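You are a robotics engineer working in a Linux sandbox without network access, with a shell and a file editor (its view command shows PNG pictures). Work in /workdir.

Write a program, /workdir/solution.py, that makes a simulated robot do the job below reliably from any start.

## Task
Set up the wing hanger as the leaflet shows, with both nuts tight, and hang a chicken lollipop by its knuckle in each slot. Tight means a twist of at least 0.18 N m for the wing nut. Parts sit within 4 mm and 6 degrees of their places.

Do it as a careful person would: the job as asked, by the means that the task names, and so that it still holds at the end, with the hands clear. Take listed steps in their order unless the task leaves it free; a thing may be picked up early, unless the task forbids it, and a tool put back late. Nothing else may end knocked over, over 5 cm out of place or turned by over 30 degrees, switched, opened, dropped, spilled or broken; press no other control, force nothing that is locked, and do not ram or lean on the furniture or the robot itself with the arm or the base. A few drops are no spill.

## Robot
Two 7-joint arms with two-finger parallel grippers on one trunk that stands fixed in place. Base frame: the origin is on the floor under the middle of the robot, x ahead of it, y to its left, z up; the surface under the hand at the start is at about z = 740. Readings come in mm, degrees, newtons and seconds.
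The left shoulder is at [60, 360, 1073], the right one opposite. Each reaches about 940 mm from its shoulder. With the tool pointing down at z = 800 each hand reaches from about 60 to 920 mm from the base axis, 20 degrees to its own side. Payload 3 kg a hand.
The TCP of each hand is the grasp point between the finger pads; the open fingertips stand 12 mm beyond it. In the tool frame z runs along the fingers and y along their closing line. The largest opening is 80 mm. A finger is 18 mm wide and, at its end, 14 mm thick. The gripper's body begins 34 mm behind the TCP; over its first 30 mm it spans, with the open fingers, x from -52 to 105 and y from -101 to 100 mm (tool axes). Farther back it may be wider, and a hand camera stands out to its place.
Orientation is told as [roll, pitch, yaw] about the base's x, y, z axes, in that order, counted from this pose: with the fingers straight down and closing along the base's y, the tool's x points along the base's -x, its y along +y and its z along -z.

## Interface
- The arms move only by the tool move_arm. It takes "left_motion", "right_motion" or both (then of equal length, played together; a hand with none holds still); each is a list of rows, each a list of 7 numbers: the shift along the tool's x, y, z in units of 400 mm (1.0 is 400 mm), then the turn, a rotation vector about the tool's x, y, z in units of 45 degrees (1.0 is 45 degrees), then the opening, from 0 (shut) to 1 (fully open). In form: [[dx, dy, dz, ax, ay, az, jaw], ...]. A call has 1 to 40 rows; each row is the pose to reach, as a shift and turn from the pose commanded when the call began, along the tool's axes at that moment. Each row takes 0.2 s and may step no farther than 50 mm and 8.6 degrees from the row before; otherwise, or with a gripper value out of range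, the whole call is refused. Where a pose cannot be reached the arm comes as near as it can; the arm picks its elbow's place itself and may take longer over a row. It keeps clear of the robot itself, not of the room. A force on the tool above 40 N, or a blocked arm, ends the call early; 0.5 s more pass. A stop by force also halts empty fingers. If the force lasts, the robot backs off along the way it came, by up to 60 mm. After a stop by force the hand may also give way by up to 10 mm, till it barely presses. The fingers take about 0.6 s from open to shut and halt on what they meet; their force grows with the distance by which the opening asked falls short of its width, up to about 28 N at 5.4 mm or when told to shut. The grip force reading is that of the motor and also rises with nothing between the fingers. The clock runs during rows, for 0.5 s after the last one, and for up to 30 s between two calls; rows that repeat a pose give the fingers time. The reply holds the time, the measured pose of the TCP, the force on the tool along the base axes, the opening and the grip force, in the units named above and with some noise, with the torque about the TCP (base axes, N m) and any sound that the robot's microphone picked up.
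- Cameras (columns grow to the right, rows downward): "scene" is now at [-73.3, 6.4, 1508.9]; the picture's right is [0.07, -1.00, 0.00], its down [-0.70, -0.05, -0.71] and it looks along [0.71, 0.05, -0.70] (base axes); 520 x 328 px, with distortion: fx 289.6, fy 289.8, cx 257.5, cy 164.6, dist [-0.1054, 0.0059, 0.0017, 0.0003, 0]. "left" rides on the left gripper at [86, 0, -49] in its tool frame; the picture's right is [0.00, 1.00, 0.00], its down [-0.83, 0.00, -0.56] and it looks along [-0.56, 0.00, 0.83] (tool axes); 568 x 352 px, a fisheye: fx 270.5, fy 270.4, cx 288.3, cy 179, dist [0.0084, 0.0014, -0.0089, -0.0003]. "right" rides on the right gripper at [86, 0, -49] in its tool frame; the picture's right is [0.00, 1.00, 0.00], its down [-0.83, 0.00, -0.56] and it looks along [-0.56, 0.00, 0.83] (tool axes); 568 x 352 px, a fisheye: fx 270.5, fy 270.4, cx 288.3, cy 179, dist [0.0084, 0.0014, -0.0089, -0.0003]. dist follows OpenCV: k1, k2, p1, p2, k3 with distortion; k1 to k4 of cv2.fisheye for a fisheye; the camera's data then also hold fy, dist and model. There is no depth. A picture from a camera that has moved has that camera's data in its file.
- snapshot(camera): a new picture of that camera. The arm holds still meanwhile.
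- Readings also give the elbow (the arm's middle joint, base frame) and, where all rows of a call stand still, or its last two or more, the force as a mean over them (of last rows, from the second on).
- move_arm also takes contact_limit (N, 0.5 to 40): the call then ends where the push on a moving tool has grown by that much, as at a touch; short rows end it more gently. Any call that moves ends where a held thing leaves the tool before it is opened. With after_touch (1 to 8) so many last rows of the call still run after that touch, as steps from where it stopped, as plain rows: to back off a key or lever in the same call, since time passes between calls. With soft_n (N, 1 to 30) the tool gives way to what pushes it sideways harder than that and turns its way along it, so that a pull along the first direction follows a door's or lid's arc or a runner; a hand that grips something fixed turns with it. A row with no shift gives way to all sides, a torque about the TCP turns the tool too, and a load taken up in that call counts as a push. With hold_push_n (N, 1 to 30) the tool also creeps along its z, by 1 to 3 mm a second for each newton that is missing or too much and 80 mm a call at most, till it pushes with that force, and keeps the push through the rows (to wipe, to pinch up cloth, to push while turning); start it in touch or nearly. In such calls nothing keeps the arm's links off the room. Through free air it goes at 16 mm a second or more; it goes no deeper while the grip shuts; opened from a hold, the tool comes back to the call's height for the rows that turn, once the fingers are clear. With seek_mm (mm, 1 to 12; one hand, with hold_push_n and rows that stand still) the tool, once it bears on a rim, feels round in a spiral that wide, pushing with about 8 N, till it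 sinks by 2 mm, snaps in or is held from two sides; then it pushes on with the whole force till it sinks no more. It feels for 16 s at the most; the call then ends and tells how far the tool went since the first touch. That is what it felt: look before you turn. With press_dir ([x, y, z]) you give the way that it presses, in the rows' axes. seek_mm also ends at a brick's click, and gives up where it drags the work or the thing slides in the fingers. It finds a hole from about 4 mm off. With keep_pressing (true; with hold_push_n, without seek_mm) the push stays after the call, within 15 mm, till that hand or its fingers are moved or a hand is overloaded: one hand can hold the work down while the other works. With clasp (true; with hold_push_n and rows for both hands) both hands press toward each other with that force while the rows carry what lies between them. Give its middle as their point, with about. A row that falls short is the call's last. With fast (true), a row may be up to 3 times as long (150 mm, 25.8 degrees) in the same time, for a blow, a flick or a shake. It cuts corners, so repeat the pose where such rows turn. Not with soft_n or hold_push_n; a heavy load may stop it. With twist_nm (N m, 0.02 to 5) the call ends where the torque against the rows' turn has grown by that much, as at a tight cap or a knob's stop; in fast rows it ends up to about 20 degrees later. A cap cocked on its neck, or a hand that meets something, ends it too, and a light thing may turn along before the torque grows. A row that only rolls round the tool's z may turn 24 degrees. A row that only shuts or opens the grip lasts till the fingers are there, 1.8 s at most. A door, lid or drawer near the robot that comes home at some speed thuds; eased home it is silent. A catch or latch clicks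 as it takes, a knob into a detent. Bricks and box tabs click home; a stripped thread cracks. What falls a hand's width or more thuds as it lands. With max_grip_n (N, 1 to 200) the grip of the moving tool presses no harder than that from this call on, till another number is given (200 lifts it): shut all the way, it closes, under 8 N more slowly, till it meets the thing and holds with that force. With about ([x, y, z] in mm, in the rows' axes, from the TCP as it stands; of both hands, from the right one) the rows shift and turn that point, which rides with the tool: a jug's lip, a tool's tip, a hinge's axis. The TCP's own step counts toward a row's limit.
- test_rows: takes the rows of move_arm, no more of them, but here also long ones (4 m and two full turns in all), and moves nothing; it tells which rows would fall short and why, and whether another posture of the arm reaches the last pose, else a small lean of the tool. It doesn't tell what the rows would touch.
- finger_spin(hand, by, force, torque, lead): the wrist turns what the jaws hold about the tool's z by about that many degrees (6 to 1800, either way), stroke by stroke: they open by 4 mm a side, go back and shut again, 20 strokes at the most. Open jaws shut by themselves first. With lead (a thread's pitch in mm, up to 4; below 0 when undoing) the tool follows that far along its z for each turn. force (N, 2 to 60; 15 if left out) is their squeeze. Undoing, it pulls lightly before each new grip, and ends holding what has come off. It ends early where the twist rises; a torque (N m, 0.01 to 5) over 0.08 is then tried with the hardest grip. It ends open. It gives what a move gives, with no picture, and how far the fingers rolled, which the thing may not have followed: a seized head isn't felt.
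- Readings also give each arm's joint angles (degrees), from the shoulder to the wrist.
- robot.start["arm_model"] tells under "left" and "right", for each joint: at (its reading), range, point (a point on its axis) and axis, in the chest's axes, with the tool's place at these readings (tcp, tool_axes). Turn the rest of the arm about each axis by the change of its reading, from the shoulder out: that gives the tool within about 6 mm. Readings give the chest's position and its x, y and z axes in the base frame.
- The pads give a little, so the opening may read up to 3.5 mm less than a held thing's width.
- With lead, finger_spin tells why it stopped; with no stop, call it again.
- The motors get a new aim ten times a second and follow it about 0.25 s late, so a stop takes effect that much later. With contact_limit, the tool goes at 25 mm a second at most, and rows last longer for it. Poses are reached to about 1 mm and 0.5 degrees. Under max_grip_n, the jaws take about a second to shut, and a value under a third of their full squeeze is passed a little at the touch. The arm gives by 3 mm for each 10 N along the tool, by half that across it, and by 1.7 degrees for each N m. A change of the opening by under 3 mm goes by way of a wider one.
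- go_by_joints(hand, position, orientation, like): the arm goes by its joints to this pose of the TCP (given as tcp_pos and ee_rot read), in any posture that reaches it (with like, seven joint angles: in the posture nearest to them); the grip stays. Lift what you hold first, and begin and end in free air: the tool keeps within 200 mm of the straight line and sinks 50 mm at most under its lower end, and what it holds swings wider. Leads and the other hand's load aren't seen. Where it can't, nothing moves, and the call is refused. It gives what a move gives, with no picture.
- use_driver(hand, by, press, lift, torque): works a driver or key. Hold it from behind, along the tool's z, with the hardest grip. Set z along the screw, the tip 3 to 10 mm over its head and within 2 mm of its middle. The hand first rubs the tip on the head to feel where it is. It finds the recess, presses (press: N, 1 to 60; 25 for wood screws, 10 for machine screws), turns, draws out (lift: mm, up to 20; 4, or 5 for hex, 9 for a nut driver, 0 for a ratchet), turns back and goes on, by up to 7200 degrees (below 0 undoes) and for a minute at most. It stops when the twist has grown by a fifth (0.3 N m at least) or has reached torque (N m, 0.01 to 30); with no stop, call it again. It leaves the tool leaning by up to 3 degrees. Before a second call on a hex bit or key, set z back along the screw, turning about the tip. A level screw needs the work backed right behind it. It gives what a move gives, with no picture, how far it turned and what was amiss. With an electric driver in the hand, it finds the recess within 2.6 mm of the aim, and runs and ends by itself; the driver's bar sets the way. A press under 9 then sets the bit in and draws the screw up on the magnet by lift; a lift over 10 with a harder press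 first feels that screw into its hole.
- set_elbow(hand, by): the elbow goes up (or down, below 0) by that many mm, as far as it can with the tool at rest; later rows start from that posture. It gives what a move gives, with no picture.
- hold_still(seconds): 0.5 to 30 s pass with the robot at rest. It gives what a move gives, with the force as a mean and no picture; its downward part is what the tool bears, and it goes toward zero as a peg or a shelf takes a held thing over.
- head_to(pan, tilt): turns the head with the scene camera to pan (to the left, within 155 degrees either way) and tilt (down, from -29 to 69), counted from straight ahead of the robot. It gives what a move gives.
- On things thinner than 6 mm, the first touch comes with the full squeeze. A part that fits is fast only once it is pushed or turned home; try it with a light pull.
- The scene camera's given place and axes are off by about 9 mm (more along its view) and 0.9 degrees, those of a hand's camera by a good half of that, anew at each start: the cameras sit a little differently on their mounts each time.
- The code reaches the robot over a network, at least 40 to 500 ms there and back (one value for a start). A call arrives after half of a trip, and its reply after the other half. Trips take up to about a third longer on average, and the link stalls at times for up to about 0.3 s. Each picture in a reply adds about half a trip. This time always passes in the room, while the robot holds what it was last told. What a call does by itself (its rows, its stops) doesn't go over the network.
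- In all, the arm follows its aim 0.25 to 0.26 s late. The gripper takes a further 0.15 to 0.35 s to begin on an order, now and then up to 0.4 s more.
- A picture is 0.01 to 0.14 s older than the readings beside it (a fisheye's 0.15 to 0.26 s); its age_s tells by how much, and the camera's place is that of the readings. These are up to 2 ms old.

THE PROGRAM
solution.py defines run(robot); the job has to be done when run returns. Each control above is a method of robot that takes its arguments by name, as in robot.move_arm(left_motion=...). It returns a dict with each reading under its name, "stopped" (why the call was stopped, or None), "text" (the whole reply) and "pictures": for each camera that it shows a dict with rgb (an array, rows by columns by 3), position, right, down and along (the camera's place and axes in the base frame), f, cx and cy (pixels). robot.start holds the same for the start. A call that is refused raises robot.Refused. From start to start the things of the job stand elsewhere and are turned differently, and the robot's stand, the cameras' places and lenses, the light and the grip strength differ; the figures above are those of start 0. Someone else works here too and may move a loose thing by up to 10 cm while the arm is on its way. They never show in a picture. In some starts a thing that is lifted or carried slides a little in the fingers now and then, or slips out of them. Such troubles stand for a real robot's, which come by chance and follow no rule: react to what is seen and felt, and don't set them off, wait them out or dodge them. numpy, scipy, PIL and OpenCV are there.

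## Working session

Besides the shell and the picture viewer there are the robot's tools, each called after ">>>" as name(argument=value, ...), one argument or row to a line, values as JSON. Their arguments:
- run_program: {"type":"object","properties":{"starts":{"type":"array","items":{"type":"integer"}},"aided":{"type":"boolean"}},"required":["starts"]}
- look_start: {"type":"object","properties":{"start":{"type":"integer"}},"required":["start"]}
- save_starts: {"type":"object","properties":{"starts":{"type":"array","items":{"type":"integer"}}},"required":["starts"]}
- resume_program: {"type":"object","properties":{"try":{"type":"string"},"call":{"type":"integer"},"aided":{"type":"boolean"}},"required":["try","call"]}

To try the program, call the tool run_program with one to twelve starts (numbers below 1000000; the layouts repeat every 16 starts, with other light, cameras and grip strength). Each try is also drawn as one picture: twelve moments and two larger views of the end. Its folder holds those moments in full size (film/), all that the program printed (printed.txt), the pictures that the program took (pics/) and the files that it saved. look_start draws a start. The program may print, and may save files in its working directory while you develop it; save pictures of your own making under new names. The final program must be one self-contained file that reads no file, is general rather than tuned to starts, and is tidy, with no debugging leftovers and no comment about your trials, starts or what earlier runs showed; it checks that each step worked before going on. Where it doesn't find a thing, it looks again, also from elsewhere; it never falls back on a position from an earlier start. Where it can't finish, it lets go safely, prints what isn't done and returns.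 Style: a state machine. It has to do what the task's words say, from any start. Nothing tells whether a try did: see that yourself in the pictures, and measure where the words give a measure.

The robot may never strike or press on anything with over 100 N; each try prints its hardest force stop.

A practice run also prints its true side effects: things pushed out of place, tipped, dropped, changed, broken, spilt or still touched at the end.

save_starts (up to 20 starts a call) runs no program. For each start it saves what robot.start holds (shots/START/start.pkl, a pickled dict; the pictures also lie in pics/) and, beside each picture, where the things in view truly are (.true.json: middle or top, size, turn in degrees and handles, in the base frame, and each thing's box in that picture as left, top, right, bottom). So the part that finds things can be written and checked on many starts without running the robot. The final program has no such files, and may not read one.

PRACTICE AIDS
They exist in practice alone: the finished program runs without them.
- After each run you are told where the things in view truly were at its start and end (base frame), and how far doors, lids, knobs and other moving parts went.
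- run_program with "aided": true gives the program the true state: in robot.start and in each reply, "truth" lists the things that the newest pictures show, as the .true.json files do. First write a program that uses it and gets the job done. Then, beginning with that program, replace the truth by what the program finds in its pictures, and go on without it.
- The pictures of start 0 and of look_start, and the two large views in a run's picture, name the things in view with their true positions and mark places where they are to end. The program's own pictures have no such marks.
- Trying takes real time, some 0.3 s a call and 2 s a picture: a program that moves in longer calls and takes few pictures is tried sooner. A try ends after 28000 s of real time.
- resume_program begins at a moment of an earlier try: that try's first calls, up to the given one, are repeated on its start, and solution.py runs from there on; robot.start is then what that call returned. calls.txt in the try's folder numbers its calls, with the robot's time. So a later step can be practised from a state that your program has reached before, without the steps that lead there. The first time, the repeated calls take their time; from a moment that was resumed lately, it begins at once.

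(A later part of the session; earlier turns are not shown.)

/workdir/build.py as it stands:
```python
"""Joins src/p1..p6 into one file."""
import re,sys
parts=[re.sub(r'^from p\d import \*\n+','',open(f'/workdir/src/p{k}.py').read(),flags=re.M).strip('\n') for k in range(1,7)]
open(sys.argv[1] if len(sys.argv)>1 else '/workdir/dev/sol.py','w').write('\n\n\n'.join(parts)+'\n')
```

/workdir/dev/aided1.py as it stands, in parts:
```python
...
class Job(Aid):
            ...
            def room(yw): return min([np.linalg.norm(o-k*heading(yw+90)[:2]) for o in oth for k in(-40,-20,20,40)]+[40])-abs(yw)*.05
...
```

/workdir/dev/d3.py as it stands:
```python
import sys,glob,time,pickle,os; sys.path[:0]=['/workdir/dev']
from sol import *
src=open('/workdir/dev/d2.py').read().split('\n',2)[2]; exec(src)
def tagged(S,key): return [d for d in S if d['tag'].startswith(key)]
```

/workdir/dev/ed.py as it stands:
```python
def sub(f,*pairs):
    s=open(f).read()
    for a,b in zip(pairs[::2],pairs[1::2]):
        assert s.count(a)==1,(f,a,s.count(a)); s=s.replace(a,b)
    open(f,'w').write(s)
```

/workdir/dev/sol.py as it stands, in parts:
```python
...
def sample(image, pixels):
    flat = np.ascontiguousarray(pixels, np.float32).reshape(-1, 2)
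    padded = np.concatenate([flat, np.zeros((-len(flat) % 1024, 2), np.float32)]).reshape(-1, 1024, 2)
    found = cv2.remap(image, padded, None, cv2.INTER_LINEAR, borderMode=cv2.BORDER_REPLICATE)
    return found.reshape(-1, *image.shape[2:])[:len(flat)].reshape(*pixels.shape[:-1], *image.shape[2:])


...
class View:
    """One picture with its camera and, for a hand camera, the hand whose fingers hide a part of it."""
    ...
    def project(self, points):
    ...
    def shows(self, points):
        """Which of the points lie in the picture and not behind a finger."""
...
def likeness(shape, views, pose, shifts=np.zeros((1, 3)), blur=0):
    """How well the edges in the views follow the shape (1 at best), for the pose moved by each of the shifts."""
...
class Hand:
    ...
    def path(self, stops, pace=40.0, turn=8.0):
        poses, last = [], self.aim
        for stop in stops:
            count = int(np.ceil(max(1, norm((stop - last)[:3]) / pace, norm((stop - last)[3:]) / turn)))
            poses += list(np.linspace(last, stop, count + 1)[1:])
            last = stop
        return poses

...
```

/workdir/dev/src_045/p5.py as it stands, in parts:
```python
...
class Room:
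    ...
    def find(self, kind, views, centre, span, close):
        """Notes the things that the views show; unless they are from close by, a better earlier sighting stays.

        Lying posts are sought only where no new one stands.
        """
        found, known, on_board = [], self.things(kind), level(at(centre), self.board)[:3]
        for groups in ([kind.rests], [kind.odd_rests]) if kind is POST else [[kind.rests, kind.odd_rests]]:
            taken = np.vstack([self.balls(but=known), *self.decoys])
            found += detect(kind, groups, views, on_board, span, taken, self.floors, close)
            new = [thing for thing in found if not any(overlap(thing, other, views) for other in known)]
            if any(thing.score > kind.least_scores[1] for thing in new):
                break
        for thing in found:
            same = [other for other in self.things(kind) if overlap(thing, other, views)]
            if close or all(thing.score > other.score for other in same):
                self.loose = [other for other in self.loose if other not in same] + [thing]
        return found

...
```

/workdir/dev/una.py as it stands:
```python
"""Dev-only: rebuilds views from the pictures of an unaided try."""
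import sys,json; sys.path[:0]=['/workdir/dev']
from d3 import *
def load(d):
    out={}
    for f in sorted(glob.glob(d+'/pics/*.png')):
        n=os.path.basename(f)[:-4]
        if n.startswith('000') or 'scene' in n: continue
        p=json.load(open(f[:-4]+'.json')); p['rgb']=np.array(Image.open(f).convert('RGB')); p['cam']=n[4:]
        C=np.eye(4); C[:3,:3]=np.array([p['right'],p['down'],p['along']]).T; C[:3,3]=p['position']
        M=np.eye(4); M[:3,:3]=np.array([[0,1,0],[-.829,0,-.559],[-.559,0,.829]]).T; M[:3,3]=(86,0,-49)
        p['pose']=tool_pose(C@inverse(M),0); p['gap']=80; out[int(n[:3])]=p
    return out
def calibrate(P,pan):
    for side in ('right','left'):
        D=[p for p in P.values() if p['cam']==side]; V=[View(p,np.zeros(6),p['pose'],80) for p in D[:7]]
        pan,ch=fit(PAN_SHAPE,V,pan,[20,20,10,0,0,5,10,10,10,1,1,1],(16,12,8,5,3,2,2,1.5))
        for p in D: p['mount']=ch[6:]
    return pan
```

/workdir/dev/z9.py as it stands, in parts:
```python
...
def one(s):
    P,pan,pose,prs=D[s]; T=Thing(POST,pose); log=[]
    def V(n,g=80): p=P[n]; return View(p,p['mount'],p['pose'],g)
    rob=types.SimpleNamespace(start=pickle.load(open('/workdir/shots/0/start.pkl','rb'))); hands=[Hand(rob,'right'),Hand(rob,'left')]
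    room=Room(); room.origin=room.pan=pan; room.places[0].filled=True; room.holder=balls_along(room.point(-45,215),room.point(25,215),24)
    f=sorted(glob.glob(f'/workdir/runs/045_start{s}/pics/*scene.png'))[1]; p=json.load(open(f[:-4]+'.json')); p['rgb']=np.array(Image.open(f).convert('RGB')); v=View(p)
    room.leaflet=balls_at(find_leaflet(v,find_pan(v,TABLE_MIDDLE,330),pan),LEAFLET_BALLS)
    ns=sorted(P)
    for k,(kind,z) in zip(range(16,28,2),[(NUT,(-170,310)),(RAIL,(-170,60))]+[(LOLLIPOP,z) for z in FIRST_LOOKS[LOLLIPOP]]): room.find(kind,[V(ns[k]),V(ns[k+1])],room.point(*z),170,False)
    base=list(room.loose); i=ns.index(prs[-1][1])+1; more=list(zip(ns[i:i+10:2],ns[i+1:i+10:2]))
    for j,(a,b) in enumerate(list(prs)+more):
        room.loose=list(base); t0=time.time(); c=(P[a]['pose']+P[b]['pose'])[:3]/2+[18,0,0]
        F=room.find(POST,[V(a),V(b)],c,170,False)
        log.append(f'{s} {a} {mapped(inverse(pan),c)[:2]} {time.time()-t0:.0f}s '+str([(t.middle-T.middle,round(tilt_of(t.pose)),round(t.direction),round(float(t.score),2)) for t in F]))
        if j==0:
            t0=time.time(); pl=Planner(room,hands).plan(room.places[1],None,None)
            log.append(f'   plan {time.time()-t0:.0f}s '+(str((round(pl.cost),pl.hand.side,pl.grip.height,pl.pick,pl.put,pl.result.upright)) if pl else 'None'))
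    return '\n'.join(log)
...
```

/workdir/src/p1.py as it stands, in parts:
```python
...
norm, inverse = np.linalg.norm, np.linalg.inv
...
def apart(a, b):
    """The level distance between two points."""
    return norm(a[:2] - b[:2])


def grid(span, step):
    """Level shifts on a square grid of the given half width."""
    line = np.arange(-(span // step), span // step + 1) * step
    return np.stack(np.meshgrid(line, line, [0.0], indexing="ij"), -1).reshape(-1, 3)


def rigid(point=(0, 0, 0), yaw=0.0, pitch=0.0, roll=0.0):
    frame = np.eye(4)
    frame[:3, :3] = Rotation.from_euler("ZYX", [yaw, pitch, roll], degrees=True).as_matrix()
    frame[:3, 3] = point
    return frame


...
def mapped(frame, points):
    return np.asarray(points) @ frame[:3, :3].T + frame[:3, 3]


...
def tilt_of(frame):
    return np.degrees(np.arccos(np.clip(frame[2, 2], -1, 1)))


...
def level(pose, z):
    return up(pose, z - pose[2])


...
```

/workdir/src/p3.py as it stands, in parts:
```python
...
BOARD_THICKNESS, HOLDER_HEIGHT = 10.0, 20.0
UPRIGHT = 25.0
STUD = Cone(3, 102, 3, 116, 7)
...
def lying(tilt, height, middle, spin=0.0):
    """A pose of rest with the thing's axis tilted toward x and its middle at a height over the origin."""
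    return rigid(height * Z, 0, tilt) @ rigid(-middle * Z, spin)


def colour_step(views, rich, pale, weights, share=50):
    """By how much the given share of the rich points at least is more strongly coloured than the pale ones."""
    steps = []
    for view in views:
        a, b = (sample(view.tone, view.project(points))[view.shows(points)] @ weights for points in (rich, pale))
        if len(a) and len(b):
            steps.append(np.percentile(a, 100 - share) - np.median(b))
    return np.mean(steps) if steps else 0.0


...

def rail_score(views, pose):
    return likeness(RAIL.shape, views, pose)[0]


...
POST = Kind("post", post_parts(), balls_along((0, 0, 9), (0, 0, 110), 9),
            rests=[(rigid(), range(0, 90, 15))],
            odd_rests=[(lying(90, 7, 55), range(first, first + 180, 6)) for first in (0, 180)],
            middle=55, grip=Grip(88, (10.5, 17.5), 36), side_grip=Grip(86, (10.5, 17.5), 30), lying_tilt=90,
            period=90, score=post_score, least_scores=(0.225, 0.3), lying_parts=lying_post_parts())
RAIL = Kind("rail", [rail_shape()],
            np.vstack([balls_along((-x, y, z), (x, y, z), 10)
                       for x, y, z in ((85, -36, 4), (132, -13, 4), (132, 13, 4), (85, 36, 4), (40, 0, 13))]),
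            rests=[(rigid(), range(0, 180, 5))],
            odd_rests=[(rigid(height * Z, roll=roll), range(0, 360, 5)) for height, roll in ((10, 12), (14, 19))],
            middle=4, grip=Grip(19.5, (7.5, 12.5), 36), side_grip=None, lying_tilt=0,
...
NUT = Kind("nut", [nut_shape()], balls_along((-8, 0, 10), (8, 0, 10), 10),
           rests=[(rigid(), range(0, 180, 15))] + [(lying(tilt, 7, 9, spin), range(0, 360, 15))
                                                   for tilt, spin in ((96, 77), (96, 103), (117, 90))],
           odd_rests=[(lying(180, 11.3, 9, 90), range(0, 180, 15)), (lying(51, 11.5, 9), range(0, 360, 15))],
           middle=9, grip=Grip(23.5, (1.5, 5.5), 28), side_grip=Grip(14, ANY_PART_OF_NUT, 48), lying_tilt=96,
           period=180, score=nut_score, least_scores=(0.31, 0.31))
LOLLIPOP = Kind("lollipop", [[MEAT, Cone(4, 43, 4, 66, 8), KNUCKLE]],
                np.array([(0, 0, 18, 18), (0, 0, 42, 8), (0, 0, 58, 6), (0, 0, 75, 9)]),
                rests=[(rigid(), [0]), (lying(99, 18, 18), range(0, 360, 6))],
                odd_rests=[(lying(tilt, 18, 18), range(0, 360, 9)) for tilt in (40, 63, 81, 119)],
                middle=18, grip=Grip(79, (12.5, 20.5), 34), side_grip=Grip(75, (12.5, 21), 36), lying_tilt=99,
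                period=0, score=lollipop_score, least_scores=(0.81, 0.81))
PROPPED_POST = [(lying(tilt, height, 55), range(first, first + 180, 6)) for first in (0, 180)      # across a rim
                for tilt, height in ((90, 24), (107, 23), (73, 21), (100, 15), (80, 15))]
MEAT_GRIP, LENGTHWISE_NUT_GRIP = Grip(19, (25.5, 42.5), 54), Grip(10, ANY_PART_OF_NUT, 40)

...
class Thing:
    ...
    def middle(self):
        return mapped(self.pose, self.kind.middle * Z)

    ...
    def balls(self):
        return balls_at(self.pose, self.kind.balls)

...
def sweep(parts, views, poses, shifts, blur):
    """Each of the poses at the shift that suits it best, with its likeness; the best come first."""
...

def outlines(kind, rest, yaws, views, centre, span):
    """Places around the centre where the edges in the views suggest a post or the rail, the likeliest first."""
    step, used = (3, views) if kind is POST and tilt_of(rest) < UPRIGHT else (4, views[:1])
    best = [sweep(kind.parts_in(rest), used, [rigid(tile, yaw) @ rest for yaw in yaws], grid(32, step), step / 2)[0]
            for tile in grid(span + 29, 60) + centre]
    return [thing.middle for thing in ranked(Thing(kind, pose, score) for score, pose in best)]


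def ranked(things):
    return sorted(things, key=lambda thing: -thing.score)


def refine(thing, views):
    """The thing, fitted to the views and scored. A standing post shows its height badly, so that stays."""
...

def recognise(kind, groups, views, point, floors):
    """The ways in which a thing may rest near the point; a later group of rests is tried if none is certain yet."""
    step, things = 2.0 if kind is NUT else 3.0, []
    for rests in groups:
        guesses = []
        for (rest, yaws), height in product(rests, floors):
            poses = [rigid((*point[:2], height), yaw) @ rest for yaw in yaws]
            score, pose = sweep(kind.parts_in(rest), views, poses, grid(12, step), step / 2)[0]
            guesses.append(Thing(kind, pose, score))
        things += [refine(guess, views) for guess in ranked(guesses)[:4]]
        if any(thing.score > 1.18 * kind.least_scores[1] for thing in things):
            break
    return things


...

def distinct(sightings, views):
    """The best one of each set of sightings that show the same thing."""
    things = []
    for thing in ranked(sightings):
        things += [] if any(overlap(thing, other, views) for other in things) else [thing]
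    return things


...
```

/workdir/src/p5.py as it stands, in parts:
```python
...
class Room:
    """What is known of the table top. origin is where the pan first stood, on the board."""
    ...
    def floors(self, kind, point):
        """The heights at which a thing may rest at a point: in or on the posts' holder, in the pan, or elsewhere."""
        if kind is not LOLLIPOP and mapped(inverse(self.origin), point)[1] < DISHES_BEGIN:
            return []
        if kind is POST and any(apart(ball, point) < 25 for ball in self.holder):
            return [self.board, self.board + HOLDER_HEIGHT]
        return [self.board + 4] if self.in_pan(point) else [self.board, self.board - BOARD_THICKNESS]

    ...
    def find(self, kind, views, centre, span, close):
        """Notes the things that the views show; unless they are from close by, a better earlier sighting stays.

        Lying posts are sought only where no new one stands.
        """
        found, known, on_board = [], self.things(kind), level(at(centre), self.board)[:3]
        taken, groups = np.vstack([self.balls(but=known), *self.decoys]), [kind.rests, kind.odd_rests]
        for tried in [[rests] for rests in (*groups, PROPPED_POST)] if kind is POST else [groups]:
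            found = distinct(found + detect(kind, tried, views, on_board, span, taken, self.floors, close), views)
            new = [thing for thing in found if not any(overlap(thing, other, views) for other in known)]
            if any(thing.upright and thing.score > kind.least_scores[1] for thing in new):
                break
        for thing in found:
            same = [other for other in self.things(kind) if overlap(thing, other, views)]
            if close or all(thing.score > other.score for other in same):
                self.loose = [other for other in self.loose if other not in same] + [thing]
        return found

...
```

```bash
cd /workdir; cat > dev/z10.py <<'E'
import sys; sys.path[:0]=['/workdir/dev']
from una import *
D=pickle.load(open('/workdir/dev/z8.pkl','rb'))
for s in (144,):
    P,pan,pose,prs=D[s]; T=Thing(POST,pose); room=Room(); room.origin=room.pan=pan
    def V(n,g=80): p=P[n]; return View(p,p['mount'],p['pose'],g)
    for a,b in prs[:5]:
        c=(P[a]['pose']+P[b]['pose'])[:3]/2+[18,0,0]; c[2]=750; vs=[V(a),V(b)]; t0=time.time()
        pts=outlines(POST,*PROPPED_POST[0],vs,c,170); t1=time.time()
        near=[(i,p-T.middle) for i,p in enumerate(pts) if apart(p,T.middle)<25]; print(a,'%.1fs'%(t1-t0),near)
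        if near:
            p=pts[near[0][0]]; print('   ',[(t.middle-T.middle,round(tilt_of(t.pose)),round(t.direction),round(float(t.score),2),round(t.bottom)) for t in recognise(POST,[PROPPED_POST],vs,p,room.floors(POST,p))],'%.1fs'%(time.time()-t1))
E
python3 dev/z10.py | sed 's/array//g;s/np.float64//g'; head -30 dev/w5.py; head -20 dev/w6.py; cat dev/rec.py | head -40; grep -A12 "FORCED DROP post" runs/030_start1/log.txt | cut -c1-220
```

```text
177 2.7s [(1, ([-15.3,  11.2,  -0.5])), (4, ([-11.3,  11.2,  -0.5])), (11, ([-11.3,  11.2,  -0.5]))]
    [(([-6.5,  0.5, -9.1]), 91, -80, -0.68, 756), (([-1.8, 10.6, -9.6]), 88, 94, -0.59, 754), (([-9. , 12.5, -8.2]), 97, 95, -0.76, 750), (([-6.7, -0.3, -8.4]), 95, -77, -0.61, 752)] 1.6s
182 3.5s [(6, ([-11.4,   7.1,  -0.5])), (18, ([-7.4, 19.1, -0.5]))]
    [(([ -0.6,  10.4, -10. ]), 88, 94, 0.06, 754), (([ 0.1,  0.2, -0.4]), 106, -88, 0.51, 750), (([ -0.4,   0.5, -10.4]), 92, -87, -0.02, 753), (([-5.1, 10.2, -8.9]), 85, 100, -0.8, 753)] 1.8s
186 3.5s [(2, ([-18.5,  12.5,  -0.5]))]
    [(([-11.4,   0.8,  -9.3]), 89, -82, -0.82, 756), (([-12.9,  10.8,  -9.4]), 91, 97, -0.81, 755), (([-10. ,   1.8,  -9.1]), 85, -82, -0.13, 752), (([ -6.1,   8.8, -17.9]), 96, 93, -0.87, 742)] 1.8s
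193 3.4s [(2, ([-11.7,   7.5,  -0.5])), (16, ([-7.7, 19.5, -0.5]))]
    [(([-3.1, 10.5, -9.4]), 89, 95, -0.65, 755), (([-6.7,  0.6, -9.1]), 91, -80, -0.66, 756), (([-10.4,   2.5, -18.8]), 101, -91, -0.92, 736), (([-4.7,  0.1, -9. ]), 94, -81, -0.7, 753)] 1.7s
198 3.4s [(3, ([-10.6,   9.5,  -0.5]))]
    [(([-1.2,  1.1, -9.7]), 91, -86, -0.55, 754), (([ -4.9,  11. , -10. ]), 90, 98, -0.95, 755), (([ -1.7,   9.2, -18.5]), 97, 95, -1.0, 740), (([-9.5, 11.3, -0.8]), 104, 91, -1.03, 751)] 1.8s
from d3 import *
P=pickle.load(open('/tmp/fallen.pkl','rb')); name=sys.argv[1]; K,h,nm={'post':(POST,58.5,'post'),'rail':(RAIL,11,'rail'),'nut':(NUT,10,'nut')}[name]
if name=='post':
    S=shots('runs/027_start54'); D=[d for d in S if d['tag'].startswith(('recover','search'))]
    for a,b in list(zip(D[::2],D[1::2]))[:12]: a['tag']='dropped post'; P.append(('54',panof(S),a,b))
for i,(n,o,a,b) in enumerate(P):
    if name not in a['tag'] or i%int(sys.argv[3])!=int(sys.argv[2]): continue
    V=[mk(a),mk(b)]; c=(a['pose'][:3]+b['pose'][:3])/2+[18,0,0]; R=Room(); R.origin=R.pan=rigid((o[0],o[1],750.4)); R.holder=balls_along(R.point(-45,215),R.point(25,215),24)
    T=tr(a,nm); close=a['tag'][0]=='c'; t0=time.time()
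    if name=='post':
        R.loose=[Thing(POST,rigid(np.array(t['centre'])-58*Z),.4) for t in T if t['tilt']<5 and t['centre'][2]<815]
    t=min(T,key=lambda t:apart(c,np.array(t['centre']))) if T else None
    F=R.find(K,V,np.array(t['centre'])+[2,-2,0] if close else c,40 if close else 170,close); out=[]
    for x in F:
        m=mapped(x.pose,h*Z); q=min(T,key=lambda t:norm(m-t['centre'])) if T else dict(centre=[0,0,0],tilt=-1)
        out.append('%.2f err %.1f tilt %d/%d'%(x.score,norm(m-q['centre']),tilt_of(x.pose),q['tilt'])+(' at %s'%(m-o) if norm(m-q['centre'])>20 else ''))
    print(n,a['tag'][:5],out,'| true',[(t['tilt'],int(t['centre'][2]-750)) for t in T if apart(c,np.array(t['centre']))<(40 if close else 170)],'%.0fs'%(time.time()-t0),flush=True)
from d3 import *
P=[p for p in pickle.load(open('/tmp/fallen.pkl','rb')) if 'post' in p[2]['tag']]
S=shots('runs/027_start54'); D=[d for d in S if d['tag'].startswith(('recover','search'))]
for a,b in list(zip(D[::2],D[1::2]))[:10]: P.append(('54',panof(S),a,b))
rest=POST.odd_rests[0][0]; ims=[]
BAR=[Edges([r for r in prism(rectangle(13.7,13.7),0,100,3.5,crease=True) if r[0][0]<-6.8])]; STUD=[Cone(3,102,3,116,7),Edges(face(circle(3,8),117,9))]
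for n,o,a,b in P:
    V=[mk(a),mk(b)]; c=(a['pose'][:3]+b['pose'][:3])/2+[18,0,0]; c[2]=750.4; T=[t for t in tr(a,'post') if t['tilt']>80 and apart(c,np.array(t['centre']))<170]; s=''
    sh=grid(170,4); ok=V[0].shows(c+sh)&V[1].shows(c+sh)
    if T: ok&=norm(c+sh-T[0]['centre'],axis=1)>45
    sc=np.max([bar_contrast(V,rigid(c,y)@rest,sh[ok]) for y in range(0,180,6)],0); s='false %.2f at %s'%(sc.max(),(c+sh[ok][sc.argmax()]-o)[:2])
    for t in T[:1]:
        g=max((rigid(t['centre'],t['yaw']+y,90)@rigid((0,0,-58.5)) for y in (90,270)),key=lambda p:bar_contrast(V,p)[0]); r=g@rigid((0,0,100),roll=180)
        s+=' | true %.2f'%bar_contrast(V,g)[0]+' bar %.2f shaft %.2f top %.2f/%.2f stud %.2f/%.2f'%(likeness(BAR,V,g,grid(1,1)).max(),likeness(POST.parts[0],V,g,grid(1,1)).max(),*[likeness(q,V,p,grid(1,1)).max() for q in (POST.parts[1],STUD) for p in (g,r)])
        ims+=[draw(v,[(BAR+STUD,g)],t['centre'],75,190,n) for v in V[:1]]
    print(n,a['tag'][:5],s,flush=True)
sheet(ims,'a.png',7)
"""Dev-only: records pictures with truth, logs calls."""
import pickle, numpy as np
np.set_printoptions(precision=1,suppress=True,linewidth=200)
class Rec:
    def __init__(s,robot,save=True):
        s._r=robot; s.jf=open('joints.txt','w',buffering=1); s.start=robot.start; s.Refused=robot.Refused; s.f=None; s.tag=''; s.job=None; s.n=0; s.calls=0; s.truth=robot.start.get('truth') or []; s.last=robot.start
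    def __getattr__(s,name):
        f=getattr(s._r,name)
        def g(**k):
            try: r=f(**k); s.calls+=1
            except s.Refused as e: print('   REFUSED',name,e); raise
            if name=='test_rows': return r
            if 'time' in r: s.last=r
            if name=='snapshot':
                cam=k['camera']; d=dict(r['pictures'][cam]); T=r.get('truth') or []
                if isinstance(T,dict): T=T.get('things',T)
                s.truth=T; d.update(tag=s.tag,cam=cam,truth=T,call=s.calls,time=s.last['time'])
                if cam!='scene':
                    H=[h for h in s.job.hands if h.side==cam][0]; d.update(pose=H.pose,gap=H.gap,mount=H.mount.copy())
                if s.n%50==0: s.f=open('shots%02d.pkl'%(s.n//50),'wb')
                pickle.dump(d,s.f); s.f.flush()
                s.n+=1
            elif name in('move_arm','go_by_joints'):
                h=k.get('hand') or ('left' if 'left_motion' in k else 'right')
                print(s.calls,s.tag.split()[0] if name=='move_arm' else 'GBJ%.1f'%r['time'],h[0],*r[h+'_tcp_pos'],*r[h+'_ee_rot'][::-1],'G',r[h+'_finger_gap'],r[h+'_finger_force'],'E',*r[h+'_elbow'],'J',*r[h+'_joint angles'],file=s.jf)
                known=('hardest','stops so far','time','left_','right_','chest','head pan','left joints','right joints')
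                ex=[l for l in r['text'].split('\n') if l and not l.startswith(known)]
                ex=[e.replace('the force on the tool changed by as much as was asked','TOUCH').replace('the commanded pose','cmd')[:200 if 'stopped in' not in e else 60] for e in ex]
                if ex: print(f"   [{s.calls}] {r['time']:.0f}s",h[0],r[h+'_tcp_pos'],r[h+'_ee_rot'],'F',r[h+'_ft_force'],'T',r[h+'_ft_torque'],'gap',r[h+'_finger_gap'],'Ey',r[h+'_elbow'][1],'>>',ex)
            return r
        return g
def shots(path):
    import glob; o=[]
    for p in sorted(glob.glob(path+'/shots*.pkl')):
        with open(p,'rb') as f:
            while True:
                try: o.append(pickle.load(f))
                except Exception: break
    return o
FORCED DROP post [534.8 225.1 948.0 -0.1 0.0 -0.1] lift 110
the right post: dropped
171s [87] RECOVER  
   true [('[-44.4 214.7 57.7]', -90.0, 0), ('[24.6 214.7 57.7]', -90.0, 0)]
   seen [('[-44.2 214.9 58.5]', 0, 0.46), ('[24.6 215.0 58.5]', 0, 0.43)]
179s [94] EXAMINE the right post 
   score 0.43 err [0.1 0.5 0.8] dyaw -0.2
187s [98] PICK  left  [605.1 225.5 838.3 -0.2 0.0 0.0] > [580.3 -114.7 842.3 -0.0 0.0 0.0] cost 7
the right post: the post slipped out
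203s [108] RECOVER  
   [109] 204s l [604.6, 225.6, 895.3] [0.2, 0.3, 0.0] F [-0.3, -0.3, -0.4] T [-0.01, 0.04, 0.05] gap 0.0 Ey 306.8 >> ['stopped in row 1 (left hand): the held thing left the tool; ']
   true [('[-44.4 214.7 57.7]', -90.0, 0), ('[24.6 215.7 57.7]', -90.0, 0)]
   seen [('[-43.9 215.1 58.5]', 0, 0.54), ('[25.2 215.8 58.5]', 0, 0.42)]
--
FORCED DROP post [607.0 227.4 915.8 -90.3 -0.2 0.0] lift 77
the left post: dropped
286s [163] RECOVER  
   true [('[-0.4 -124.3 61.7]', -90.0, 0), ('[25.6 215.7 57.7]', -89.0, 0)]
   seen [('[25.6 215.6 58.5]', 0, 0.43)]
296s [171] EXAMINE the left post 
   score 0.43 err [0.0 -0.1 0.8] dyaw -0.1
304s [175] PICK  left  [606.0 225.9 838.3 0.9 -12.0 0.0] > [580.5 135.6 842.3 -0.0 -12.0 -0.0] cost 6
321s [186] INSTALL  
   hanger 1 moved [-0.0 -0.2] 0.0  pan err [0.4 0.3]
   in hand:  true [-0.6 -0.5 0.1] tilt 1
   [192] 330s l [580.3, 135.3, 842.0] [-0.2, -12.0, -0.3] F [-0.3, -0.8, -0.8] T [0.02, 0.05, -0.02] gap 13.5 Ey 282.3 >> ['stopped in row 11 (left hand): TOUCH; cmd now lies on the ro']
333s [194] CHECK  
```

```bash
cd /workdir; python3 - <<'E'
import sys; sys.path.insert(0,'dev')
from ed import sub
s=open('src/p3.py').read()
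def between(a,b): i=s.index(a); return s[i:s.index(b,i)]
sub('src/p3.py',between('PROPPED_POST','MEAT_GRIP, LENGTHWISE'),
'''FALLEN_POST = [lying(tilt, height, 50) for tilt, height in ((90, 7), (90, 24), (81, 15), (99, 15), (72, 23), (108, 23))]
''',
'''            rests=[(rigid(), range(0, 90, 15))],
            odd_rests=[(lying(90, 7, 55), range(first, first + 180, 6)) for first in (0, 180)],
''','''            rests=[(rigid(), range(0, 90, 15))], odd_rests=[],
''',
between('def colour_step','def rail_score'),
'''def colour_step(views, rich, pale, weights, share=50, shifts=0):
    """By how much the given share of the rich points at least is more strongly coloured than the pale ones."""
    steps = []
    for view in views:
        shown = [points[view.shows(points)] for points in (rich, pale)]
        if all(map(len, shown)):
            a, b = (sample(view.tone, view.project(points + shifts)) @ weights for points in shown)
            steps.append(np.percentile(a, 100 - share, -1) - np.median(b, -1))
    return np.mean(steps, 0) if steps else 0.0


def bar_likeness(views, pose, shifts=np.zeros((1, 3)), blur=0):
    """How well the views show the top face of a lying post, a silvery bar, at each of the shifts."""
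    sides, ends = (likeness(part, views, pose, shifts, blur) for part in POST.lying_parts)
    bar = np.linspace((-7, 0, 9), (-7, 0, 91), 6)
    beside = np.vstack([bar + (0, 13, 0), bar - (0, 13, 0)])
    contrast = colour_step(views, mapped(pose, beside), mapped(pose, bar), [-1, 1, 1], 80, shifts[:, None])
    return np.minimum(np.minimum(sides, ends + (0 if blur else 0.2)), contrast)


def post_score(views, pose):
    """A standing post mirrors what is around it, so its shaft may be faint."""
    if tilt_of(pose) < UPRIGHT:
        sides, ends = (likeness(part, views, pose)[0] for part in POST.parts)
        return min(sides + 0.1, ends)
    return 0.6 * bar_likeness(views, pose)[0] + 0.15 * likeness([STUD], views, pose)[0]


''',
between('def outlines','def ranked'),
'''def outlines(kind, views, centre, span):
    """Places around the centre where the edges in the views suggest a post or the rail, the likeliest first."""
    (rest, yaws), = kind.rests
    step, used = (3, views) if kind is POST else (4, views[:1])
    best = [sweep(kind.parts, used, [rigid(tile, yaw) @ rest for yaw in yaws], grid(32, step), step / 2)[0]
            for tile in grid(span + 29, 60) + centre]
    return [thing.middle for thing in ranked(Thing(kind, pose, score) for score, pose in best)]


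''',
between('def recognise','def distinct'),
'''def recognise(kind, views, point, floors):
    """The ways in which a thing may rest near the point; the odd ones are tried if none is certain yet."""
    step, things = 2.0 if kind is NUT else 3.0, []
    for rests in (kind.rests, kind.odd_rests):
        guesses = []
        for (rest, yaws), height in product(rests, floors):
            poses = [rigid((*point[:2], height), yaw) @ rest for yaw in yaws]
            score, pose = sweep(kind.parts, views, poses, grid(12, step), step / 2)[0]
            guesses.append(Thing(kind, pose, score))
        things += [refine(guess, views) for guess in ranked(guesses)[:4]]
        if any(thing.score > 1.18 * kind.least_scores[1] for thing in things):
            break
    return things


def sightings(kind, views, centre, span, free, floors):
    """What may be things of this kind around the centre, other than fallen posts."""
    points = (blobs if kind in (NUT, LOLLIPOP) else outlines)(kind, views, centre, span)
    for point in [centre, *filter(free, points)][:5 if kind is RAIL else 10]:
        yield from recognise(kind, views, point, floors(kind, point))


def fallen_posts(kind, views, centre, span, free, floors):
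    """What may be posts that lie flat or across a rim. Bars are sought in one view, then placed by all."""
    def best(used, poses, reach, step):
        shifts = grid(reach, step)
        scores = np.array([bar_likeness(used, pose, shifts, step / 2) for pose in poses])
        which, where = np.unravel_index(scores.argmax(), scores.shape)
        return Thing(kind, rigid(shifts[where]) @ poses[which], scores.max())

    bars = [best(views[:1], [rigid(tile, yaw) @ lying(90, 14, 50) for yaw in range(0, 180, 6)], 32, 4)
            for tile in grid(span + 29, 60) + centre]
    for bar in [bar for bar in ranked(bars) if floors(kind, bar.middle)][:8]:
        guesses = [best(views, [rigid((*bar.middle[:2], height), bar.direction + yaw) @ rest
                                for yaw in range(-12, 13, 4)], 21, 3)
                   for rest, height in product(FALLEN_POST, floors(kind, bar.middle))]
        for guess in [guess for guess in ranked(guesses)[:3] if free(guess.middle)]:
            post = refine(guess, views)
            reverse = post.pose @ rigid(100 * Z, roll=180)
            yield from (post, Thing(kind, reverse, kind.score(views, reverse)))


def detect(seek, kind, views, centre, span, taken, floors, close):
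    """The sound ones of the sightings that seek gives around a centre on the board's level.

    No thing is inside the taken balls; floors tells at which heights one may rest at a point.
    """
    def free(point):
        outside = (norm(taken[:, :3] - point, axis=1) > taken[:, 3] + 3).all()
        return outside and floors(kind, point) and all(view.shows(point) for view in views)

    def resting(thing):
        return thing.middle[2] > centre[2] - BOARD_THICKNESS - 3 and thing.bottom < centre[2] + HOLDER_HEIGHT + 4

    return [thing for thing in seek(kind, views, centre, span, free, floors)
            if thing.score > kind.least_scores[close] and resting(thing) and free(thing.middle)]


''')
sub('src/p5.py','''        taken, groups = np.vstack([self.balls(but=known), *self.decoys]), [kind.rests, kind.odd_rests]
        for tried in [[rests] for rests in (*groups, PROPPED_POST)] if kind is POST else [groups]:
            found = distinct(found + detect(kind, tried, views,''','''        taken = np.vstack([self.balls(but=known), *self.decoys])
        for seek in (sightings, fallen_posts) if kind is POST else (sightings,):
            found = distinct(found + detect(seek, kind, views,''','if any(thing.upright and thing.score','if any(thing.score','Lying posts are sought','Fallen posts are sought')
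s=open('dev/z9.py').read()
s=s.replace("F=room.find(POST,[V(a),V(b)],c,170,False)","vs=[V(a),V(b)]; c[2]=room.board; F=distinct(detect(fallen_posts,POST,vs,c,170,room.balls(),room.floors,False),vs); room.loose+=F").replace("i+10","i+6").replace("    base=list(room.loose)","    pickle.dump((room.pan,room.leaflet,[(t.kind.name,t.pose,t.score) for t in room.loose]),open(f'/workdir/dev/room{s}.pkl','wb')); base=list(room.loose)")
open('dev/z9.py','w').write(s)
E
python3 build.py; export OMP_NUM_THREADS=1 OPENBLAS_NUM_THREADS=1; time python3 dev/z9.py | sed 's/array//g;s/np.float64//g'; ls /tmp/fallen.pkl; grep -l "fallen.pkl','wb" dev/*.py
```

```text
144 177 [  1.2 124.5] 9s [(([-0.8,  0.2,  1.1]), 107, -87, 0.48)]
   plan 0s (54, 'left', 14, ([768. , 240.7, 787.7, -87.2,   0. ,   0. ]), ([594.9, 314.3, 759.2,  90.1, -17.2,   0. ]), np.False_)
144 182 [ 45.2 124.3] 8s []
144 186 [-33.9 149.9] 8s []
144 193 [  0.9 124.8] 9s [(([-0.3, -0.2,  0.1]), 107, -88, 0.49)]
144 198 [ 42.1 174.7] 7s [(([0.1, 0.2, 0.1]), 106, -88, 0.5)]
144 202 [-177.9  174.7] 7s []
144 207 [ 25.2 -35.9] 8s []
144 213 [ 43.  394.2] 9s []
144 219 [-177.6  -45.4] 8s []
144 224 [-110.8 -198.6] 7s []
154 179 [  2.5 125.1] 9s [(([ 0.5,  0.1, -0.8]), 91, -82, 0.48)]
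   plan 0s (64, 'left', 32, ([606.7, 232.4, 774.9, -82.3,   0. ,   0. ]), ([ 428.4,  418.6,  758.8, -134.9,   -1.4,   -0. ]), np.False_)
154 183 [ 48.  122.5] 9s [(([-0.2, -0.1,  0.2]), 92, -82, 0.53)]
154 187 [-35.1 147.9] 8s [(([ 0.4,  0.3, -0.3]), 92, -82, 0.44)]
154 195 [  1.8 124.1] 9s [(([ 2.7, 28.8, -8.4]), 84, -88, 0.28)]
154 200 [ 45.2 175.8] 8s [(([ 0.4, 27.1, -7.6]), 87, -84, 0.27)]
154 204 [-173.1  178.4] 6s []
154 210 [ 45.7 -45.6] 7s [(([-0.2,  0.5, -0.2]), 92, -82, 0.44)]
154 216 [ 47.9 396.8] 10s [(([-1.6, 14. ,  0.4]), 72, -87, 0.34)]
154 222 [-176.1  -45.6] 8s []
dev/w4.py
real	2m18.482s
user	4m13.684s
sys	0m1.732s
ls: cannot access '/tmp/fallen.pkl': No such file or directory
```

```bash
cd /workdir; cat > dev/z10.py <<'E'
import sys; sys.path[:0]=['/workdir/dev']
from una import *
D=pickle.load(open('/workdir/dev/z8.pkl','rb'))
def best(used, poses, reach, step):
    shifts = grid(reach, step)
    scores = np.array([bar_likeness(used, pose, shifts, step / 2) for pose in poses])
    which, where = np.unravel_index(scores.argmax(), scores.shape)
    return Thing(POST, rigid(shifts[where]) @ poses[which], scores.max())
for s,a,b in ((144,182,184),(144,186,188),(144,207,209),(154,195,197),(154,200,202)):
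    P,pan,pose,prs=D[s]; T=Thing(POST,pose); room=Room(); room.origin=room.pan=pan
    def V(n,g=80): p=P[n]; return View(p,p['mount'],p['pose'],g)
    c=(P[a]['pose']+P[b]['pose'])[:3]/2+[18,0,0]; c[2]=750; vs=[V(a),V(b)]
    bars = ranked([best(vs[:1], [rigid(tile, yaw) @ lying(90, 14, 50) for yaw in range(0, 180, 6)], 32, 4) for tile in grid(170 + 29, 60) + c])
    d=lambda t:(tuple((mapped(t.pose,50*Z)-mapped(pose,50*Z)).round().astype(int).tolist()),round(t.direction),round(tilt_of(t.pose)),round(float(t.score),2))
    print(a,[d(t) for t in bars[:12]]); print('   true',[[round(float(likeness(p,vs,pose,blur=bl)[0]),2) for p in POST.lying_parts] for bl in (0,1.5,2)])
    bar=min(bars[:20],key=lambda t:apart(t.middle,T.middle))
    print('   ',d(bar),[d(t) for t in ranked([best(vs,[rigid((*bar.middle[:2], h), bar.direction + yaw) @ rest for yaw in range(-12, 13, 4)], 21, 3) for rest,h in product(FALLEN_POST,room.floors(POST,bar.middle))])][:6])
E
python3 dev/z10.py; cat dev/w4.py
```

```text
182 [((-55, 78, -12), 174, 90, 0.14), ((-3, 82, -12), 6, 90, 0.1), ((-115, -22, -12), 120, 90, 0.1), ((189, 62, -12), 90, 90, 0.09), ((-103, 34, -12), 84, 90, 0.09), ((193, -174, -12), 90, 90, 0.09), ((-103, -110, -12), 66, 90, 0.08), ((1, 38, -12), 96, 90, 0.08), ((105, -62, -12), 84, 90, 0.07), ((-55, 30, -12), 6, 90, 0.07), ((165, 118, -12), 150, 90, 0.06), ((165, -70, -12), 78, 90, 0.06)]
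   true [[0.87, 0.54], [0.69, 0.35], [0.6, 0.27]]
    ((5, -2, -12), 84, 90, 0.06) [((2, 0, -3), 92, 72, 0.25), ((5, 0, -11), 88, 81, 0.25), ((5, 0, -12), 84, 90, 0.24), ((8, 0, -19), 84, 90, 0.19), ((11, -3, -21), 80, 99, 0.11), ((11, 0, -21), 88, 81, 0.1)]
186 [((-218, 36, -12), 168, 90, 0.17), ((-218, 36, -12), 168, 90, 0.16), ((10, 0, -12), 78, 90, 0.15), ((14, 0, -12), 78, 90, 0.12), ((-46, 80, -12), 0, 90, 0.11), ((-46, 80, -12), 0, 90, 0.11), ((134, 152, -12), 78, 90, 0.06), ((86, 16, -12), 18, 90, 0.06), ((98, 40, -12), 84, 90, 0.06), ((138, -100, -12), 114, 90, 0.06), ((102, 204, -12), 150, 90, 0.06), ((110, -156, -12), 132, 90, 0.05)]
   true [[0.8, 0.48], [0.6, 0.31], [0.52, 0.23]]
    ((10, 0, -12), 78, 90, 0.15) [((8, -1, -11), 90, 81, 0.19), ((14, -1, -19), 82, 90, 0.18), ((11, -1, -12), 78, 90, 0.16), ((17, -1, -21), 86, 81, 0.13), ((2, 2, -3), 90, 72, 0.13), ((-1, 2, -2), 82, 90, 0.09)]
207 [((-123, -330, -12), 144, 90, 0.16), ((-127, -334, -12), 150, 90, 0.14), ((-55, -2, -12), 174, 90, 0.12), ((29, -390, -12), 120, 90, 0.07), ((-23, -50, -12), 108, 90, 0.07), ((-99, -378, -12), 66, 90, 0.07), ((-7, -354, -12), 144, 90, 0.07), ((133, 2, -12), 6, 90, 0.06), ((-3, -302, -12), 156, 90, 0.06), ((5, -2, -12), 84, 90, 0.06), ((109, -66, -12), 90, 90, 0.06), ((189, -214, -12), 120, 90, 0.06)]
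   true [[0.77, 0.56], [0.59, 0.37], [0.52, 0.28]]
    ((5, -2, -12), 84, 90, 0.06) [((3, 3, -3), 92, 72, 0.31), ((6, 12, -13), 92, 72, 0.18), ((0, 0, -12), 96, 90, 0.17), ((-6, -9, -2), 96, 90, 0.15), ((9, -3, -21), 80, 99, 0.12), ((3, 3, -11), 92, 81, 0.12)]
195 [((-35, 69, -11), 0, 90, 0.15), ((-163, 25, -11), 90, 90, 0.14), ((-143, -79, -11), 90, 90, 0.13), ((-191, 121, -11), 174, 90, 0.12), ((-159, -31, -11), 96, 90, 0.12), ((-183, -179, -11), 168, 90, 0.11), ((5, 29, -11), 96, 90, 0.09), ((5, 29, -11), 96, 90, 0.09), ((1, 73, -11), 6, 90, 0.09), ((185, -183, -11), 114, 90, 0.08), ((9, 1, -11), 96, 90, 0.08), ((-63, 69, -11), 174, 90, 0.08)]
   true [[0.8, 0.48], [0.6, 0.29], [0.51, 0.2]]
    ((9, 1, -11), 96, 90, 0.08) [((-1, 0, -2), 100, 90, 0.3), ((2, -3, -11), 104, 99, 0.15), ((8, 27, -12), 92, 90, 0.14), ((5, 27, -11), 100, 81, 0.12), ((8, 21, -21), 104, 81, 0.1), ((-4, 21, -3), 84, 108, 0.1)]
200 [((-180, -179, -11), 168, 90, 0.12), ((200, 97, -11), 84, 90, 0.11), ((0, 29, -11), 96, 90, 0.1), ((-32, 69, -11), 0, 90, 0.1), ((-60, 45, -11), 174, 90, 0.09), ((-96, 29, -11), 78, 90, 0.09), ((4, 73, -11), 6, 90, 0.08), ((224, -183, -11), 66, 90, 0.08), ((200, -75, -11), 174, 90, 0.07), ((176, 173, -11), 144, 90, 0.06), ((184, 21, -11), 12, 90, 0.06), ((104, 77, -11), 84, 90, 0.05)]
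   true [[0.87, 0.57], [0.67, 0.36], [0.58, 0.28]]
    ((0, 29, -11), 96, 90, 0.1) [((6, 28, -12), 92, 90, 0.19), ((9, 31, -21), 96, 81, 0.19), ((9, 31, -19), 92, 90, 0.16), ((-6, 31, -3), 92, 108, 0.15), ((-3, 31, -11), 96, 99, 0.15), ((6, 28, -11), 96, 81, 0.13)]
from d3 import *
ims=[]; P=[]
for r in runs('028'):
    S=shots(r); o=panof(S); D=[d for d in S if d['tag'].startswith(('dropped','close'))]
    for a,b in zip(D[::2],D[1::2]): P.append((r[-2:],o,a,b))
pickle.dump(P,open('/tmp/fallen.pkl','wb'))
for n,o,a,b in P:
    if a['tag']=='dropped post' or a['tag']=='dropped rail':
        c=(a['pose'][:3]+b['pose'][:3])/2+[18,0,0]; c[2]=760
        ims.append(draw(mk(a),[],c,130,230,n+a['tag'][7:]))
sheet(ims,'a.png',6)
```

```bash
cd /workdir; python3 - <<'E'
import sys; sys.path.insert(0,'dev')
from ed import sub
sub('src/p3.py','''    """How well the views show the top face of a lying post, a silvery bar, at each of the shifts."""''',
'''    """How well the views show the sides, the ends and the silvery colour of a lying post's top, at each shift."""''',
'''    contrast = colour_step(views, mapped(pose, beside), mapped(pose, bar), [-1, 1, 1], 80, shifts[:, None])
    return np.minimum(np.minimum(sides, ends + (0 if blur else 0.2)), contrast)
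''','''    return sides, ends, colour_step(views, mapped(pose, beside), mapped(pose, bar), [-1, 1, 1], 80, shifts[:, None])
''','''    return 0.6 * bar_likeness(views, pose)[0] + 0.15 * likeness([STUD], views, pose)[0]
''','''    sides, ends, contrast = map(np.max, bar_likeness(views, pose))
    return 0.6 * min(sides, ends + 0.2, contrast) + 0.15 * likeness([STUD], views, pose)[0]
''','''        scores = np.array([bar_likeness(used, pose, shifts, step / 2) for pose in poses])
''','''        marks = (bar_likeness(used, pose, shifts, step / 2) for pose in poses)
        scores = np.array([np.minimum(sides, contrast) + 0.6 * ends for sides, ends, contrast in marks])
''')
s=open('dev/z9.py').read()
i=s.index("    f=sorted(glob"); j=s.index("base=list(room.loose)")
s=s[:i]+"    ns=sorted(P); _,room.leaflet,L=pickle.load(open(f'/workdir/dev/room{s}.pkl','rb')); room.loose=[Thing({k.name:k for k in (NUT,RAIL,LOLLIPOP)}[n],p,q) for n,p,q in L]; "+s[j:]
s=s.replace('i+6','i+2')
open('dev/z9.py','w').write(s)
E
python3 build.py; export OMP_NUM_THREADS=1 OPENBLAS_NUM_THREADS=1; time python3 dev/z9.py | sed 's/array//g;s/np.float64//g'; python3 dev/w4.py
```

```text
144 177 [  1.2 124.5] 10s [(([ 0.6,  0.5, -0.7]), 104, -90, 0.49)]
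   plan 0s (49, 'left', 14, ([771.2, 241.7, 783.6,  90.2,   0. ,   0. ]), ([627.1, 327.7, 759.2, -44.9,  13.9,   0. ]), np.False_)
144 182 [ 45.2 124.3] 10s [(([ 0.2,  0.2, -0.5]), 106, -88, 0.51)]
144 186 [-33.9 149.9] 7s [(([ 0.8, -0.1, -0.5]), 106, -88, 0.49)]
144 193 [  0.9 124.8] 7s [(([-0.1, -0.2, -0.1]), 107, -88, 0.49)]
144 198 [ 42.1 174.7] 8s [(([0.1, 0.2, 0.2]), 106, -88, 0.5)]
144 202 [-177.9  174.7] 7s [(([ -6. , -13.4,   0.8]), 106, 45, 0.23)]
144 207 [ 25.2 -35.9] 8s [(([ 0.4,  0.8, -0.8]), 105, -89, 0.52)]
144 213 [ 43.  394.2] 8s [(([ 1.9, 18.2,  1.9]), 89, -100, 0.24)]
154 179 [  2.5 125.1] 9s [(([ 0.5,  0.1, -0.8]), 91, -82, 0.48)]
   plan 0s (64, 'left', 32, ([606.8, 232.5, 774.8, -82.4,   0. ,   0. ]), ([ 428.4,  418.6,  758.8, -134.9,   -1.3,    0. ]), np.False_)
154 183 [ 48.  122.5] 10s [(([-0.2, -0.1,  0.1]), 92, -82, 0.53)]
154 187 [-35.1 147.9] 9s [(([ 0.7,  0.3, -0.7]), 92, -82, 0.44)]
154 195 [  1.8 124.1] 9s [(([ 0.5,  0.1, -0.6]), 92, -82, 0.48)]
154 200 [ 45.2 175.8] 7s [(([-0.1, -0.3,  0.2]), 92, -82, 0.53)]
154 204 [-173.1  178.4] 7s [(([0.5, 0.5, 0. ]), 91, -83, 0.26)]
154 210 [ 45.7 -45.6] 8s [(([-0. ,  0.8, -0.6]), 92, -82, 0.44)]
real	1m5.157s
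user	2m2.515s
sys	0m0.226s
```

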